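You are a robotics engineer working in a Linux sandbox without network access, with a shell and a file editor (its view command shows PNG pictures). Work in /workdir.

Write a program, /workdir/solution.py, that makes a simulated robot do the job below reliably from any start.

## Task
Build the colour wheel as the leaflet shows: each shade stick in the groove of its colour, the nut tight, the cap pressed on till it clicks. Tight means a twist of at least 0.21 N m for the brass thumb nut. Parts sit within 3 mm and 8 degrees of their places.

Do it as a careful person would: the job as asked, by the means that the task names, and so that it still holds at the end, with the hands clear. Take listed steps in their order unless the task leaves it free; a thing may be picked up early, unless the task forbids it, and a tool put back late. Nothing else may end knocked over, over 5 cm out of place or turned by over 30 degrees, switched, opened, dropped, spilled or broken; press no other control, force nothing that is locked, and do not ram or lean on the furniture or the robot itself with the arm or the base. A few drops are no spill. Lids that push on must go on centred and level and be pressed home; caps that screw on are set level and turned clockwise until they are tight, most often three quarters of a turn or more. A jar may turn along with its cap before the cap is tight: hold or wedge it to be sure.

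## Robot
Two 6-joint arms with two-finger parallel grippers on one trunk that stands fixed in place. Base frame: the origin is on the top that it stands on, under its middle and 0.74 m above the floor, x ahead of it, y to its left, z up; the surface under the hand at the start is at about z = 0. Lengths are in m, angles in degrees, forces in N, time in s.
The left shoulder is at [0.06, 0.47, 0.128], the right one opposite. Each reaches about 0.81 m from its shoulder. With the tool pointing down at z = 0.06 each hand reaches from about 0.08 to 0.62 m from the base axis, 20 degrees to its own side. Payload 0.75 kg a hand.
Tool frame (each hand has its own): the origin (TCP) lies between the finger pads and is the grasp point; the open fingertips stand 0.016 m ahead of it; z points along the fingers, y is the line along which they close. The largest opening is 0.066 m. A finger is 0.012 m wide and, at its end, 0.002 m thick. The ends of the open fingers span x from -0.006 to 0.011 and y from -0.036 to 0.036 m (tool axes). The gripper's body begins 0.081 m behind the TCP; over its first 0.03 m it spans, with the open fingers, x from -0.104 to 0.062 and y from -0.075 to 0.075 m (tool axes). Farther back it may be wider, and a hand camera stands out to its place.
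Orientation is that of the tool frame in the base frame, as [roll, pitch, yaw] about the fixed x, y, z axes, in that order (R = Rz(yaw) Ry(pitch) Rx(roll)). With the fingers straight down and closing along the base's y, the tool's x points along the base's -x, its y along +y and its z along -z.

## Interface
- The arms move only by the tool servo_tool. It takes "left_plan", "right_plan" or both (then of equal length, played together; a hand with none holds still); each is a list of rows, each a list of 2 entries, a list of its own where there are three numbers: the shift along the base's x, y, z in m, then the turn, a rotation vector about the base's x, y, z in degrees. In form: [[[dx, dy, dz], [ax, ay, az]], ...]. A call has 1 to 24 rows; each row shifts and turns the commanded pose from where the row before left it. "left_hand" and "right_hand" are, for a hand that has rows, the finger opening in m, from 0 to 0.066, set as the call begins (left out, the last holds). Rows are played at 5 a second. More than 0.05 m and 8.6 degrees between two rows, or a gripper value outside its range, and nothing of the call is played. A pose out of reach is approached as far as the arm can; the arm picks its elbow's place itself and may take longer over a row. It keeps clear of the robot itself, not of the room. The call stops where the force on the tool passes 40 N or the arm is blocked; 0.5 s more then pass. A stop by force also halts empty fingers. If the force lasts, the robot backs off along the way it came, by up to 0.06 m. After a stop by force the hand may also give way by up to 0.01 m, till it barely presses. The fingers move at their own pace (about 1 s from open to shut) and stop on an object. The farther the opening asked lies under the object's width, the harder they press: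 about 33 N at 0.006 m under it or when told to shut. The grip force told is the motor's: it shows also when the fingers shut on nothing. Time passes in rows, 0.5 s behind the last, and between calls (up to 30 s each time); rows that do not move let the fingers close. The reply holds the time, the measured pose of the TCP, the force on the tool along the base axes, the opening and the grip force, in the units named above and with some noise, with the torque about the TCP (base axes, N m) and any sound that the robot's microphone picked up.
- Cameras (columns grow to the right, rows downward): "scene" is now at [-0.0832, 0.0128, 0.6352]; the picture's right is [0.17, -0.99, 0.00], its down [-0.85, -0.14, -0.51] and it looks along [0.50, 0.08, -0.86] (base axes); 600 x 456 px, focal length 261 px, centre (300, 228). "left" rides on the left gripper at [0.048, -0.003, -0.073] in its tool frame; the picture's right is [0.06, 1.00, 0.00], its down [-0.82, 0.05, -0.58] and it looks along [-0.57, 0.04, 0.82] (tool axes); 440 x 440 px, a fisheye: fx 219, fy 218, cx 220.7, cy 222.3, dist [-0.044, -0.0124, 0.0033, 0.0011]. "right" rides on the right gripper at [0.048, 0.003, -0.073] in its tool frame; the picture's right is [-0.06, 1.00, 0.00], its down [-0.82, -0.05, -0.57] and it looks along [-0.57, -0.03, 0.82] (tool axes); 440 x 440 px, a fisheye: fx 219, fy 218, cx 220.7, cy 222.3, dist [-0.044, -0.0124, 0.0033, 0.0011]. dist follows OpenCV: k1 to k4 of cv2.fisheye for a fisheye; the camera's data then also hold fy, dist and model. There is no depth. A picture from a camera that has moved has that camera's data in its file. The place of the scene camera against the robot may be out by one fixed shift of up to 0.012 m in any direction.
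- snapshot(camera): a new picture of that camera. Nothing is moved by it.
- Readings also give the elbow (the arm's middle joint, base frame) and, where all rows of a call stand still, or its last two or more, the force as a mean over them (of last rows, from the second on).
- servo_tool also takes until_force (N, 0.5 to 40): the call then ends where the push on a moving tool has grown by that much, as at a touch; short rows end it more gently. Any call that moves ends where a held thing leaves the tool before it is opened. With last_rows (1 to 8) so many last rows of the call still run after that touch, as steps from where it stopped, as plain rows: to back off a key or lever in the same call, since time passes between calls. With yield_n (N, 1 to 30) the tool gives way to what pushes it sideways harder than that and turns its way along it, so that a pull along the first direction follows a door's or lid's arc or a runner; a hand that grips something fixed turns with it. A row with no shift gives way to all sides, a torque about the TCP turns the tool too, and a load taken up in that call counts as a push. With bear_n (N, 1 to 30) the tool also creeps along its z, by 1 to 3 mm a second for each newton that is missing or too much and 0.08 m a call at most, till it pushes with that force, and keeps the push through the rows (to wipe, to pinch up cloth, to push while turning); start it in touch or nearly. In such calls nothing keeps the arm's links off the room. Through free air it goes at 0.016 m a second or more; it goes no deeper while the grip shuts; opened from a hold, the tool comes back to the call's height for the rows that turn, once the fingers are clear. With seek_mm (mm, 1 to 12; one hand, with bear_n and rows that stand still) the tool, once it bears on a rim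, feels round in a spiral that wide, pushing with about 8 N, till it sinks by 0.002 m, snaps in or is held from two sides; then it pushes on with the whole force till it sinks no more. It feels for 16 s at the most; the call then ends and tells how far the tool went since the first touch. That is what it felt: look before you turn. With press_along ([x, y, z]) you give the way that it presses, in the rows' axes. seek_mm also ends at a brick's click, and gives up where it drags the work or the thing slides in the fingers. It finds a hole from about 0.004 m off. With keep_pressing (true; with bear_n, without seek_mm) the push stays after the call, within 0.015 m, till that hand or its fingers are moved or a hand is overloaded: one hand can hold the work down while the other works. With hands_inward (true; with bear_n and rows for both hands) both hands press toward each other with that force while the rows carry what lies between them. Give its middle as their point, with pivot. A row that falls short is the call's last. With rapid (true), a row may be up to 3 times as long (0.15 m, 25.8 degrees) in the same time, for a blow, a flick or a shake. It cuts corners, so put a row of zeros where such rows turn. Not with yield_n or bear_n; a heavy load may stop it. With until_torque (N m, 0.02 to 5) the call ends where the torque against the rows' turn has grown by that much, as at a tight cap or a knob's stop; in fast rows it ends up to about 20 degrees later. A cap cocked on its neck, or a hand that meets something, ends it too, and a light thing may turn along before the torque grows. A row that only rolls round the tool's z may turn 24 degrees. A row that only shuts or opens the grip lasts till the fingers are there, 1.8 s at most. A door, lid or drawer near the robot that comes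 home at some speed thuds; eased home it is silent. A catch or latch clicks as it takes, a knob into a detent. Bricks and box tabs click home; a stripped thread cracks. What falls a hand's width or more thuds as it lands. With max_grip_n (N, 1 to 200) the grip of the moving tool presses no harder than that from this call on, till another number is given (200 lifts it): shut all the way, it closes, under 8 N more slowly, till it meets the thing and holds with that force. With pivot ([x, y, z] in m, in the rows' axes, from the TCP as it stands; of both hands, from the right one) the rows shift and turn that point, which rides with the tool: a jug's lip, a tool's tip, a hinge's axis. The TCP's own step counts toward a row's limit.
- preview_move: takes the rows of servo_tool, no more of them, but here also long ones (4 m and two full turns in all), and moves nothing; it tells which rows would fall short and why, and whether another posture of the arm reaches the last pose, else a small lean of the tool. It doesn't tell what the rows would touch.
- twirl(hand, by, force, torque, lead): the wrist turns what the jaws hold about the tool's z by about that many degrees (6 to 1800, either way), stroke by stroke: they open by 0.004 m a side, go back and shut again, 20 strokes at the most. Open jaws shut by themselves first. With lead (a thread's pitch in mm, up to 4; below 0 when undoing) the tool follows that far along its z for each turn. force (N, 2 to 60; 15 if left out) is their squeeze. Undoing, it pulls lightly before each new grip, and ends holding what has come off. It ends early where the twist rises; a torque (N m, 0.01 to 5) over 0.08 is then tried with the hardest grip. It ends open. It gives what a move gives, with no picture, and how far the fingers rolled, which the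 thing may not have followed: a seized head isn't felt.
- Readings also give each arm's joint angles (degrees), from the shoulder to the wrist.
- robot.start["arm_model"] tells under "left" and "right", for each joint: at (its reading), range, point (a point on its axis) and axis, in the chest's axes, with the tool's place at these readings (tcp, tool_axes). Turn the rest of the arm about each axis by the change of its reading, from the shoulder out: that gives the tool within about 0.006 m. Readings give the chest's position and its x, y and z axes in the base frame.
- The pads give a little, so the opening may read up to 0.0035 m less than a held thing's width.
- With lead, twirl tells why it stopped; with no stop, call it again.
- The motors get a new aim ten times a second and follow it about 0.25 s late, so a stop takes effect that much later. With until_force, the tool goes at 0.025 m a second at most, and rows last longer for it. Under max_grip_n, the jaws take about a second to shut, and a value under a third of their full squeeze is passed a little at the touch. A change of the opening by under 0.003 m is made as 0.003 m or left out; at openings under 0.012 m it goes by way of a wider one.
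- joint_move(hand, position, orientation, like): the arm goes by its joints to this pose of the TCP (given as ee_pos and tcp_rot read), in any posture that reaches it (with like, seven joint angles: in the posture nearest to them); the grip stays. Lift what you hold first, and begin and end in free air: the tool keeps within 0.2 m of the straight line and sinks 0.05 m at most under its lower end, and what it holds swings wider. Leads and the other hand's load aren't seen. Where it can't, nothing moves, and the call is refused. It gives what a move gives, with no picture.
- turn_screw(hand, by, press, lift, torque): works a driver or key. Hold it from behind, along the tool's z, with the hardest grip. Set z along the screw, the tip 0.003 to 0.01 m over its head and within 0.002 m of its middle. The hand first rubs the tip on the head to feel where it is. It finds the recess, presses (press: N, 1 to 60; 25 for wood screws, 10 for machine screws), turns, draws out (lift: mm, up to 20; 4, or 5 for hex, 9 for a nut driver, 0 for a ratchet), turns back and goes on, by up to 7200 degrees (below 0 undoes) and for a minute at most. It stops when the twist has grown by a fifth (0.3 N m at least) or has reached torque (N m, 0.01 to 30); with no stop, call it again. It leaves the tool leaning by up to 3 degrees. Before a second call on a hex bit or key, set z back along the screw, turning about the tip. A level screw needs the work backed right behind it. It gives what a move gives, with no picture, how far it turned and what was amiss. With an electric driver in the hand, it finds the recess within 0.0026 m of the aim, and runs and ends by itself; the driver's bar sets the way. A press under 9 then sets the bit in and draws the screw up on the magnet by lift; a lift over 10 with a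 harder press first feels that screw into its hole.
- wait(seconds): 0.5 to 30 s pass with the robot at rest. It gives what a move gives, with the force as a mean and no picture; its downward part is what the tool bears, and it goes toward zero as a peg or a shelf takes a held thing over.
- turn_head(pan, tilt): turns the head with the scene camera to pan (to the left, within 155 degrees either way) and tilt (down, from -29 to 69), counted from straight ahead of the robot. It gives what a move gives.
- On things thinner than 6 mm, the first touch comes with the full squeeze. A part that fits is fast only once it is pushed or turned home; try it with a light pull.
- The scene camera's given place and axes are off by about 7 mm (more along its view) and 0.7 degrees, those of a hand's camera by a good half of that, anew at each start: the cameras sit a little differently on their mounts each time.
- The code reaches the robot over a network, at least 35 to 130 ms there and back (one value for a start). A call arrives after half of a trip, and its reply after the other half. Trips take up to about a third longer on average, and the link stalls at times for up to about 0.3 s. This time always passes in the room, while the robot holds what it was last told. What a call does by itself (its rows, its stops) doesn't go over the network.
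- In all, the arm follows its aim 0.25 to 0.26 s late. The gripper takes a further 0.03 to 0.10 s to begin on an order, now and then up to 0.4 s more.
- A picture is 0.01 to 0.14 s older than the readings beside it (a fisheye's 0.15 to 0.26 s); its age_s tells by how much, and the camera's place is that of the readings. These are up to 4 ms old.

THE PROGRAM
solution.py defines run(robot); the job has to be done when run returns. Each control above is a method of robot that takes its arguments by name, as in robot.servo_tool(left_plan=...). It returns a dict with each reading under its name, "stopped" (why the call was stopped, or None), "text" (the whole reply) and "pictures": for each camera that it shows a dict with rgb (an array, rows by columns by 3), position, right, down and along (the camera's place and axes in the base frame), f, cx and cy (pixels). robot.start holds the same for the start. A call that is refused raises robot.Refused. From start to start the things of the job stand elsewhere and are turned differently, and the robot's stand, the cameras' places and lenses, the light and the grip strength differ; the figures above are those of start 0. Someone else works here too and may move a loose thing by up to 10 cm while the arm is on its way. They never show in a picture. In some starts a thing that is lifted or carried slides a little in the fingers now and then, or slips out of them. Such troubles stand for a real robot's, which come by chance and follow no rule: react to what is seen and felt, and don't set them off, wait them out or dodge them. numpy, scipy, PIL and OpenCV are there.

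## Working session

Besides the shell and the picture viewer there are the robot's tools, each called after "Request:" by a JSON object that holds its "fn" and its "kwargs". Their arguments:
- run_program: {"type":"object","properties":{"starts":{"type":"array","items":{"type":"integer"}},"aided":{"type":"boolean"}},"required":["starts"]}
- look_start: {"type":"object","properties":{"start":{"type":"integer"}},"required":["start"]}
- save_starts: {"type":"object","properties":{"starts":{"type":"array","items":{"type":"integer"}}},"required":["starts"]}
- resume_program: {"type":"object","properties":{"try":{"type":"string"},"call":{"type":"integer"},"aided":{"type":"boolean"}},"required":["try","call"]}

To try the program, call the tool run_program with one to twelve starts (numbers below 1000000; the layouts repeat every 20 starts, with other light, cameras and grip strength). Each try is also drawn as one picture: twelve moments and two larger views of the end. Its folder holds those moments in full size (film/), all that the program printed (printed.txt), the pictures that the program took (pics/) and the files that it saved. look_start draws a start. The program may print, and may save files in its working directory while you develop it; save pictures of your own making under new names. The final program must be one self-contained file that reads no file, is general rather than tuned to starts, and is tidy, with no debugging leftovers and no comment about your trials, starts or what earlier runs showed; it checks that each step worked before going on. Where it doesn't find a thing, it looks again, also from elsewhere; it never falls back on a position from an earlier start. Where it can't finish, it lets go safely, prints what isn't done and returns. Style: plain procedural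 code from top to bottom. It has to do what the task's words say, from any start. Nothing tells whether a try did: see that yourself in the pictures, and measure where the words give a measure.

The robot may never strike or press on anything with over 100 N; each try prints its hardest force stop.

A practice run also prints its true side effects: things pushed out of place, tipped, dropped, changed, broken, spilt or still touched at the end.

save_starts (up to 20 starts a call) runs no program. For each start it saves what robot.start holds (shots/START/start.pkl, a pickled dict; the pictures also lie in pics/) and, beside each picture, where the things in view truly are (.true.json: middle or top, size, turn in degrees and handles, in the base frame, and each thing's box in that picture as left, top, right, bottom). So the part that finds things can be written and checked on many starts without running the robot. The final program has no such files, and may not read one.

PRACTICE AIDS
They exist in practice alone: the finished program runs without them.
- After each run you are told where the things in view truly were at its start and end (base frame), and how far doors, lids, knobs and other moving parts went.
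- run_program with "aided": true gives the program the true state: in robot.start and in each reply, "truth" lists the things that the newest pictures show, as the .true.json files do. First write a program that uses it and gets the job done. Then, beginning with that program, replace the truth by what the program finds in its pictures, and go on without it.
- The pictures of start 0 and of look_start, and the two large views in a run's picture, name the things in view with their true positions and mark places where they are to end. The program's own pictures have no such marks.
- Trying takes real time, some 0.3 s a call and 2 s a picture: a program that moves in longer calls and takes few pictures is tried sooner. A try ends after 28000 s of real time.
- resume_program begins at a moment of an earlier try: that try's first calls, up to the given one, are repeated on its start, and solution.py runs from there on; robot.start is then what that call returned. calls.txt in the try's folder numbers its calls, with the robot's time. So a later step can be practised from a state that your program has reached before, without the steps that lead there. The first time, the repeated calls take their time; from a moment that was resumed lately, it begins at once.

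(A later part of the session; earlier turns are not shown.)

```bash
cd /workdir && for s in 115 119; do echo ==== $s; cat runs/041_start$s/printed.txt; awk '/BUILT washer/{f=1} f' runs/041_start$s/trace.txt | grep -v "   wheel\|   step\|torque " | cut -c1-210 | head -130; done
```

```text
==== 115
[693] Trouble with the washer: a pose is out of the right arm's reach.
[1056] Trouble with the nut: stopped in row 3 (right hand): the held thing left the tool.
[1113] Trouble with the nut: stopped (left hand): the held thing left the tool.
[1170] Trouble with the nut: stopped (left hand): the held thing left the tool.
[1247] The nut took a twist of 0.31 N m.
[773] BUILT washer call 607
[779]   travel right [ 240. -340.  230.] [180.   0. 180.] err [0.9 0.8 0.2] [ 0.3 -0.3 -0. ] F [5.7 6.8 4.4]
[783]   travel left [104.7 136.9  69.4] [180.    0.   97.3] err [ 0.5  0.8 -0.9] [ 0.  -0.   0.1] F [ 0.2 -1.1  5. ]
[783] look 153 left call 612
[783]    anyhow nut [ 97.8 162.7   0.7] [0. 0. 0.] 0.8 True
[783]   INSPECT nut [100. 156.   0.] [0. 0. 0.] True
[783] PLAN nut 0.4 0.0 left [-0.  -0.4 18.7] [180.  10.  90.]
[788]   travel left [ 97.8 162.3  54.4] [180.  10.  90.] err [-0.   0.6  0.9] [-0.2 -0.  -0.2] F [  1.1 -10.5  -1.5]
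[788] look 154 left call 614
[788]    see nut [ 0.2 -1.3 -1.3] [-0.5  0.  -0. ] at [ 98.  161.4  -0.6] [-0.5  0.  -0. ] share 0.84
[791] look 155 left call 617
[791]    see nut [ 0.  -0.2 -0.3] [-0.3 -0.   0. ] at [ 98.  161.1  -0.9] [-0.3 -0.   0. ] share 0.87
[794]    fingers 0.0 0.0288 16.3
[796] look 156 left call 622
[796]    see nut [-0.3  0.2  0.7] [-0.2  0.4 -0. ] at [ 97.8 161.9  14.3] [0.1 0.3 0.2] share 0.79
[796]    held [ 4.   0.2 18.1] [-170.    -0.4   89.9] in seat [-223.4  161.4  -95.8] [-0.8  0.3  0.2]
[802]   travel left [321.2  -2.7 166.6] [179.2   9.2 119.8] err [ 0.1 -0.5  2.1] [-0.  -0.  -0.1] F [-8.8 15.8 -6.5]
[802] look 157 left call 625
[802]    see nut [-0.1  0.9  0.7] [1.1 0.2 0. ] at [320.4  -0.4 146.6] [ 1.9 -0.2 30. ] share 0.84
[802]    held [ 4.8  0.  17.3] [-168.9   -0.6   89.9] in seat [-0.7  1.4 39.1] [ 1.1  0.2 30.1]
[802] look 158 left call 626
[802]    see nut [-0.1  0.1  0.1] [0.1 0.1 0. ] at [320.2  -0.3 146.8] [ 2.  -0.1 30. ] share 0.81
[802]    held [ 4.9 -0.1 17.2] [-168.8   -0.7   89.9] in seat [-0.8  1.5 39.2] [ 1.2  0.3 30.1]
[808] look 159 left call 633
[808]    see nut [ 0.1 -0.3 -0.2] [-0.2 -0.2  0. ] at [321.   -1.1 136.4] [ 0.2 -0.3 29.8] share 0.87
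[808]    held [ 4.7  0.  17.5] [-169.    -0.5   89.9] in seat [-0.1  0.6 28.8] [-0.6  0.1 29.9]
[810] look 160 left call 636
[810]    see nut [ 0.1 -0.7  1. ] [-1.3 -0.3  0. ] at [321.1  -1.9 128.9] [-0.8 -0.1 29.7] share 0.87
[810]    held [ 3.8  0.2 16.7] [-170.3   -0.3   90. ] in seat [ 0.  -0.3 21.4] [-1.6  0.3 29.8]
[813]    fingers 0.044 0.0443 0.0
[815] look 161 left call 641
[815]    see nut [ 0.4 -0.   2.7] [0.5 0.1 0. ] at [321.2  -1.2 115.6] [ 0.8  0.3 -0.1] share 0.74
[815]    misplaced nut [0.37 7.22 0.52 0.  ]
[819]   travel left [240. 340. 230.] [180.   0. 180.] err [-0.3  0.8 -0.7] [ 0.2 -0.  -0.1] F [ 6.8 -4.9  3.7]
[826]   travel right [321.1  -1.7 157.5] [-179.2   -0.4   30.9] err [-0.2  0.3 -0.3] [0.1 0.1 0.1] F [-11.5 -19.5  -6.4]
[826] look 162 right call 645
[826]    see nut [0.3 0.5 4.5] [-0.4  1.3 -0. ] at [320.3  -1.  117.1] [ 0.   1.4 -0. ] share 0.83
[826]    misplaced nut [0.59 9.02 1.3  0.  ]
[830]    fingers 0.0 0.027 33.4
[833]    bear 13 [ 7.9 15.8 14.4] depth 11
[843]    fingers 0.044 0.044 0.2
[852] look 163 right call 658
[852]    see nut [-0.   0.4  2.6] [0.7 1.1 0. ] at [320.   -1.1 114.9] [ 1.   1.2 -0.1] share 0.78
[852]    misplaced nut [0.44 7.07 1.32 0.  ]
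[856]    fingers 0.0 0.0288 33.1
[859]    bear 13 [ 6.5 13.2 14.3] depth 10
[869]    fingers 0.044 0.044 0.1
[878] look 164 right call 671
[878]    see nut [-0.3 -0.1  1.2] [0.5 0.5 0. ] at [319.3  -1.7 113.5] [0.5 1.  0.2] share 0.75
[878]    misplaced nut [0.39 5.71 0.75 0.  ]
[882]    fingers 0.0 0.0288 33.8
[885]    bear 13 [ 7.3 13.3 16.3] depth 12
[895]    fingers 0.044 0.0437 0.1
[904] look 165 right call 684
[904]    see nut [-0.5 -0.1 -0.1] [0.5 1.  0. ] at [319.8  -1.5 112.3] [ 0.5  1.2 -0.1] share 0.75
[904]    misplaced nut [0.5  4.38 1.14 0.  ]
[908]    fingers 0.0 0.0288 33.3
[910]    bear 13 [ 7.5 14.7 14. ] depth 11
[921]    fingers 0.044 0.044 0.0
[930] look 166 right call 697
[930]    see nut [-0.5 -0.2 -1. ] [0.1 1.3 0. ] at [319.5  -1.3 111.2] [ 0.1  1.5 -0. ] share 0.68
[930]    misplaced nut [0.57 3.5  1.31 0.  ]
[934]    fingers 0.0 0.0285 32.4
[936]    bear 13 [ 8.7 16.3 14.6] depth 11
[946]    fingers 0.044 0.044 0.1
[955] look 167 right call 710
[955]    see nut [-0.4 -0.2 -1.9] [0. 1. 0.] at [319.3  -1.  110.7] [ 0.1  1.3 -0.8] share 0.75
[955]    misplaced nut [0.5  2.57 0.99 0.  ]
[960]    fingers 0.0 0.0288 32.8
[962]    bear 13 [ 6.1 11.9 14.8] depth 12
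[972]    fingers 0.044 0.0437 0.0
[981] look 168 right call 723
[981]    see nut [-0.3  0.2 -2.7] [0.8 1.2 0. ] at [319.4  -0.6 109.6] [ 0.8  1.4 -0.9] share 0.72
[981]    misplaced nut [0.35 1.82 1.42 0.  ]
[985]    fingers 0.0 0.0285 32.7
[989]    bear 13 [ 7.2 12.5 15.7] depth 15
[999]    fingers 0.044 0.044 0.1
[1008] look 169 right call 737
[1008]    see nut [-0.3  0.1 -3.8] [0.4 0.5 0. ] at [319.7  -0.9 108.7] [ 0.4  0.9 -0.9] share 0.75
[1008]    misplaced nut [0.37 0.72 0.61 0.  ]
[1012]    fingers 0.0 0.0285 33.2
[1015]    bear 13 [ 8.2 15.3 15.1] depth 12
[1022]    fingers 0.044 0.044 0.1
[1025] look 170 right call 748
[1025]    see nut [-0.4  0.1 -4. ] [0.9 1.7 0. ] at [319.6  -0.7 108.4] [ 0.9  1.9 -0.8] share 0.68
[1025]    misplaced nut [0.41 0.48 1.92 0.  ]
[1030]    fingers 0.0 0.0273 33.4
[1031]    bear 13 [ 8.8 16.2 13.2] depth 7
[1056]    ! stopped in row 3 (right hand): the held thing left the tool; the commanded pose is now the measured one ['stopped in row 3 (right hand): the held thing left the tool; the commanded pose is now the m
[1056] PRINT Trouble with the nut: stopped in row 3 (right hand): the held thing left the tool.
[1059]    fingers 0.016 0.0161 0.1
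[1065]   travel right [ 240. -340.  230.] [180.   0. 180.] err [ 1.5 -0.2  0.4] [-0.  -0.1  0.1] F [5.4 4.5 3.1]
[1065] look 171 scene call 780
[1070]   travel right [327.2   1.5 177.6] [ 180.   15. -119.] err [ 0.1  0.6 -0.7] [ 0.  -0.3  0.2] F [ -7.4 -15.7  -6. ]
[1070] look 172 right call 782
[1070]    see nut [-0.3 -0.6 -4. ] [-0.4  1.1 -0. ] at [322.5   0.8 108.7] [-0.4  1.3 -0.8] share 0.74
[1070]    misplaced nut [0.72 0.54 1.17 0.  ]
[1074]   travel right [ 240. -340.  230.] [180.   0. 180.] err [ 0.6  0.3 -0.5] [-0.1 -0.2 -0. ] F [7.1 5.3 4. ]
[1078]   travel left [323.3   1.5 157.8] [179.6  -0.1 -90.6] err [0.4 0.1 0.8] [ 0.1 -0.1  0.3] F [-10.6  19.1  -6.4]
[1078] look 173 left call 785
[1078]    see nut [-0.2  0.3 -5.6] [-0.1 -0.1  0. ] at [322.1   1.6 107.5] [-0.3  0.1 -0.8] share 0.81
[1078]    misplaced nut [ 0.35 -1.09  0.18  0.  ]
[1082]    fingers 0.0 0.0288 32.8
[1084]    bear 13 [  6.4 -10.6  14.4] depth 12
[1088]    fingers 0.044 0.044 0.0
[1089] look 174 left call 796
[1089]    see nut [-0.1  0.2 -4.8] [-0.6  0.1 -0. ] at [322.3   1.5 108.1] [-0.7  0.1 -0.9] share 0.72
[1089]    misplaced nut [ 0.15 -0.26  0.6   0.  ]
[1094]    fingers 0.0 0.0288 32.8
[1096]    bear 13 [ 5.4 -9.6 14.7] depth 12
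[1112]    twist 0.301
[1113]    ! stopped (left hand): the held thing left the tool; the commanded pose is now the measured one ['stopped (left hand): the held thing left the tool; the commanded pose is now the measured one']
[1113] PRINT Trouble with the nut: stopped (left hand): the held thing left the tool.
[1115]    fingers 0.016 0.0161 0.0
[1122]   travel left [240. 340. 230.] [180.   0. 180.] err [-1.  -1.3 -1.3] [ 0.1  0.1 -0.1] F [ 6.9 -4.2  4.6]
[1122] look 175 scene call 823
[1127]   travel left [326.8  -0.4 180.2] [180.   15.  119.4] err [ 0.8 -0.4  1.2] [ 0.1 -0.1 -0. ] F [-8.7 15.1 -5.2]
[1127] look 176 left call 825
[1127]    see nut [ 0.8 -0.6 -5.4] [ 0.1 -2.1 -0. ] at [322.7   1.1 107.2] [ 0.1 -1.9 -1.7] share 0.80
[1127]    misplaced nut [ 0.99 -0.9   2.13  0.  ]
[1132]   travel left [323.3   1.5 157.8] [179.6  -0.1 -90.6] err [1.3 0.2 0. ] [-0.1 -0.2  0.3] F [-4.7  7.7  0.1]
[1132] look 177 left call 827
[1132]    see nut [-0.2  0.7 -6. ] [ 0.2 -0.5 -0. ] at [321.7   2.2 106.9] [ 0.2 -0.2 -1.6] share 0.81
[1132]    misplaced nut [ 0.7  -1.51  0.52  0.  ]
[1137]    fingers 0.0 0.0288 33.4
[1139]    bear 13 [ 5.1 -7.9 14.3] depth 12
[1143]    fingers 0.044 0.0437 0.0
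[1145] look 178 left call 838
[1145]    see nut [ 0.3  0.7 -5.1] [ 0.6 -0.5 -0. ] at [321.9   2.3 107.8] [ 0.4 -0.6 -1.8] share 0.70
[1145]    misplaced nut [ 0.74 -0.63  0.78  0.  ]
==== 119
[697] Trouble with the cover: the cover is not seen in its place.
[1113] Trouble with the nut: stopped (right hand): the held thing left the tool.
[1166] The nut took a twist of 0.36 N m.
[802] BUILT washer call 587
[805]   travel right [157.3 -19.  104.5] [-180.     0.  -101.5] err [-0.8 -0.2  0.8] [-0.1 -0.1  0. ] F [ -2.6 -12.3  -1.5]
[805] look 146 right call 589
[805]    anyhow nut [148.1 -29.8   8.8] [ 0.1 -0.1 -0. ] 0.87 True
[805]   INSPECT nut [149.5 -28.5   8. ] [0. 0. 0.] True
[805] PLAN nut 3.0 0.0 left [-1.2  0.3 18.6] [180.  20. 165.]
[813]   travel right [ 240. -340.  230.] [180.   0. 180.] err [ 1.4  0.5 -1.6] [-0.1  0.1  0.2] F [ 1.3  1.5 -5.7]
[818]   travel left [146.9 -29.4  62.5] [180.  20. 165.] err [ 0.   1.4 -3.1] [ 0.2 -0.1 -0.3] F [-0.7 -2.4  5.6]
[818] look 147 left call 593
[818]    see nut [ 2.2 -0.5 -1. ] [-0.1 -0.3  0. ] at [150.3 -30.3   7.9] [-0.1 -0.3  0. ] share 0.95
[821] look 148 left call 596
[821]    see nut [-0.1 -0.2  0.8] [-0.  -0.4  0. ] at [150.2 -30.5   8.6] [-0.  -0.4  0. ] share 0.94
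[825]    fingers 0.0 0.0294 14.9
[826] look 149 left call 601
[826]    see nut [-0.7 -1.2  1.2] [ 0.3 -1.2 -0. ] at [149.1 -31.4  23.7] [ 0.4 -1.2  0.1] share 0.88
[826]    held [ 6.3  0.  16.8] [-174.1  -18.3  164.1] in seat [-117.4   24.7  -86.2] [ 0.5 -1.3  0.9]
[836]   travel left [266.7 -57.8 168.2] [-179.1   19.3  104.4] err [ 0.7 -0.9  2.9] [-0.3 -0.2 -0. ] F [-6.5 17.  -6.4]
[836] look 150 left call 604
[836]    see nut [-1.   0.1  0.3] [-0.1  1.6 -0. ] at [265.2 -55.6 147.7] [ -0.3   1.8 -60.8] share 0.85
[836]    held [ 7.2 -0.2 16.2] [-174.2  -19.9  163.9] in seat [-1.2  1.9 37.9] [ -0.1   1.9 -60. ]
[836] look 151 left call 605
[836]    see nut [-0. -0. -0.] [-0.1  0.2 -0. ] at [265.2 -55.6 147.7] [ -0.3   2.  -60.8] share 0.83
[836]    held [ 7.2 -0.2 16.2] [-174.2  -20.1  163.9] in seat [-1.2  1.9 37.9] [ -0.2   2.  -60. ]
[843] look 152 left call 612
[843]    see nut [-0.1  0.1 -0. ] [0.3 0.1 0. ] at [265.9 -57.3 137.3] [ -0.1   0.3 -60.6] share 0.76
[843]    held [ 7.3 -0.1 16.1] [-173.9  -20.2  163.9] in seat [-0.5  0.2 27.5] [  0.    0.3 -59.8]
[845] look 153 left call 615
[845]    see nut [ 0.1 -0.1  0.1] [-0.5 -0.2  0. ] at [265.9 -57.  130.6] [ -0.6   0.  -60.5] share 0.76
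[845]    held [ 7.1 -0.2 16.1] [-174.5  -19.9  163.9] in seat [-0.5  0.4 20.9] [ -0.5   0.1 -59.7]
[848]    fingers 0.044 0.0444 0.0
[850] look 154 left call 620
[850]    see nut [ 0.5 -1.4  2. ] [-0.7 -0.1  0. ] at [266.4 -59.  116.1] [-0.9  0.1 -0.8] share 0.88
[850]    misplaced nut [1.52 6.48 0.72 0.  ]
[854]   travel left [240. 340. 230.] [180.   0. 180.] err [0.7 0.1 0.3] [-0.   0.   0.3] F [ 6.3 -5.7  4.7]
[862]   travel right [266.4 -57.5 159.8] [180.    0.1  33.4] err [ 1.5 -1.2 -1.3] [ 0.1 -0.1  0.2] F [ -6.2 -11.1  -3.2]
[862] look 155 right call 624
[862]    see nut [ 0.  -0.   3.9] [-0.2  1.4 -0. ] at [265.7 -58.7 117.6] [-0.   1.5 -0.7] share 0.86
[862]    misplaced nut [0.02 8.4  1.45 0.  ]
[866]    fingers 0.0 0.0269 25.5
[868]    bear 13 [ 1.   2.6 14.2] depth 12
[882]    fingers 0.044 0.0441 0.0
[891] look 156 right call 637
[891]    see nut [-0.1  0.1  2.6] [1.2 0.8 0. ] at [266.1 -58.1 116.4] [ 1.3  0.9 -0.8] share 0.68
[891]    misplaced nut [0.19 7.14 1.45 0.  ]
[895]    fingers 0.0 0.029 25.9
[898]    bear 13 [ 1.4  3.7 15.1] depth 12
[910]    fingers 0.044 0.0441 0.0
[919] look 157 right call 650
[919]    see nut [-0.3 -0.5  1.1] [-0.3  1.1 -0. ] at [266.1 -58.4 115. ] [-0.2  1.2 -0.7] share 0.71
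[919]    misplaced nut [0.57 5.55 1.17 0.  ]
[923]    fingers 0.0 0.029 26.0
[927]    bear 13 [-0.4 -1.4 14.4] depth 16
[938]    fingers 0.044 0.0441 0.0
[946] look 158 right call 664
[946]    see nut [-0.2 -0.2  0.4] [0.3 1.1 0. ] at [266.  -58.2 114.2] [ 0.3  1.3 -0.8] share 0.78
[946]    misplaced nut [0.29 4.86 1.13 0.  ]
[951]    fingers 0.0 0.029 26.3
[953]    bear 13 [ 2.9  2.4 14. ] depth 11
[964]    fingers 0.044 0.0441 0.1
[973] look 159 right call 677
[973]    see nut [-0.3 -0.1 -0.9] [0.4 1.3 0. ] at [266.4 -57.8 113. ] [ 0.6  1.5 -0.7] share 0.74
[973]    misplaced nut [0.31 3.65 1.39 0.  ]
[977]    fingers 0.0 0.029 26.1
[980]    bear 13 [ 2.3  4.4 15.3] depth 13
[994]    fingers 0.044 0.0437 0.0
[1003] look 160 right call 690
[1003]    see nut [-0.2 -0.2 -1.5] [0.1 1.3 0. ] at [266.4 -58.  112.3] [ 0.1  1.4 -0.8] share 0.72
[1003]    misplaced nut [0.27 2.96 1.34 0.  ]
[1008]    fingers 0.0 0.0287 26.4
[1010]    bear 13 [ 0.9  3.3 13.4] depth 11
[1023]    fingers 0.044 0.0441 0.0
[1032] look 161 right call 703
[1032]    see nut [-0.1 -0.2 -2.9] [-0.3  0.6 -0. ] at [266.  -57.7 110.8] [-0.2  0.7 -1.5] share 0.71
[1032]    misplaced nut [0.24 1.63 0.64 0.  ]
[1037]    fingers 0.0 0.0287 26.2
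[1039]    bear 13 [ 1.8  3.6 13.7] depth 12
[1051]    fingers 0.044 0.0441 0.0
[1060] look 162 right call 716
[1060]    see nut [-0.4 -0.  -4.1] [0.4 1.2 0. ] at [265.7 -57.3 109.7] [ 0.5  1.4 -1.5] share 0.74
[1060]    misplaced nut [0.38 0.43 1.25 0.  ]
[1064]    fingers 0.0 0.029 25.7
[1067]    bear 13 [ 3.1  3.9 13.4] depth 12
[1072]    fingers 0.044 0.0437 0.0
[1075] look 163 right call 727
[1075]    see nut [-0.2  0.  -3.9] [0.8 0.9 0. ] at [265.9 -57.2 109.7] [ 0.9  1.1 -1.5] share 0.76
[1075]    misplaced nut [0.26 0.57 1.2  0.  ]
[1079]    fingers 0.0 0.0287 26.5
[1082]    bear 13 [ 1.7  1.8 13.4] depth 12
[1112]    twist 0.334
[1113]    ! stopped (right hand): the held thing left the tool; the commanded pose is now the measured one ['stopped (right hand): the held thing left the tool; the commanded pose is now the measured one']
[1113] PRINT Trouble with the nut: stopped (right hand): the held thing left the tool.
[1116]    fingers 0.016 0.0161 0.1
[1123]   travel right [ 240. -340.  230.] [180.   0. 180.] err [ 0.8  0.1 -0.8] [-0.1  0.1  0.2] F [5.8 5.3 3.1]
[1123] look 164 scene call 765
[1128]   travel right [272.  -58.9 179.3] [-180.    15.  -116.6] err [ 0.2 -0.7  2.3] [ 0.1 -0.2  0.3] F [-4.  -9.9 -1.5]
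[1128] look 165 right call 767
[1128]    see nut [-0.1 -0.2 -4.1] [0.7 0.5 0. ] at [266.2 -55.4 109.8] [ 0.5  0.6 -1.5] share 0.75
[1128]    misplaced nut [0.24 0.36 0.86 0.  ]
[1133]   travel right [266.4 -57.5 159.8] [180.    0.1  33.4] err [-0.3  0.8 -0.3] [-0.   0.1  0.3] F [ -5.6 -10.5  -3.8]
[1133] look 166 right call 769
[1133]    see nut [ 0.2  0.2 -2.6] [0.3 1.6 0. ] at [266.4 -56.5 111. ] [ 0.4  1.7 -1.4] share 0.74
[1133]    misplaced nut [0.27 1.9  1.64 0.  ]
[1138]    fingers 0.0 0.0269 26.1
[1140]    bear 13 [ 1.   2.2 13.1] depth 12
[1144]    fingers 0.044 0.0437 0.1
[1145] look 167 right call 780
[1145]    see nut [-0.2 -0.2 -3.9] [-0.5  1.2 -0. ] at [266.  -56.6 110. ] [-0.4  1.4 -1.3] share 0.78
[1145]    misplaced nut [0.33 0.64 1.26 0.  ]
[1150]    fingers 0.0 0.0273 26.0
[1154]    bear 13 [ 1.   2.5 16.9] depth 16
[1160]    twist 0.362
[1162]    fingers 0.044 0.0441 0.1
[1164] look 168 right call 796
[1164]    see nut [-0.4 -0.1 -4.1] [0.4 1.2 0. ] at [266.2 -56.5 109.7] [ 0.4  1.4 -1.4] share 0.80
[1164]    misplaced nut [0.37 0.37 1.27 0.  ]
[1166] PRINT The nut took a twist of 0.36 N m.
[1166] BUILT nut call 797
[1173]   travel right [  35.4 -144.4   70.1] [-180.     0.  -113.4] err [-0.2 -0.1 -0.5] [ 0.1 -0.1  0. ] F [1.2 1.6 4.4]
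[1173] look 169 right call 800
[1173]    anyhow cap [  28.2 -159.6    0.8] [-0.2 -0.1  0. ] 1.0 True
[1173]   INSPECT cap [  23.5 -157.5    0. ] [0. 0. 0.] True
[1173] PLAN cap 0.1 0.0 right [ 0.5  1.9 18.2] [ 180.    0. -105.]
[1176]   travel right [  28.8 -157.6   54. ] [ 180.    0. -105.] err [0.1 0.6 0.2] [-0.1  0.1  0.2] F [-0.3  8.  -1.8]
[1176] look 170 right call 802
[1176]    see cap [-0.7 -0.3  1.1] [-0.1 -0.1  0. ] at [  27.5 -159.9    1.9] [-0.1 -0.1  0. ] share 0.83
[1178] look 171 right call 805
[1178]    see cap [ 0.3 -0.4  0.4] [ 0.1 -0.1 -0. ] at [  27.8 -160.3    2.4] [ 0.1 -0.1  0. ] share 0.88
[1182]    fingers 0.0 0.0168 17.1
[1184] look 172 right call 810
[1184]    see cap [-0.7 -0.1  0.4] [ 1.2 -0.7 -0. ] at [  27.7 -160.6   18.7] [ 1.2 -0.9 -0.3] share 0.91
```

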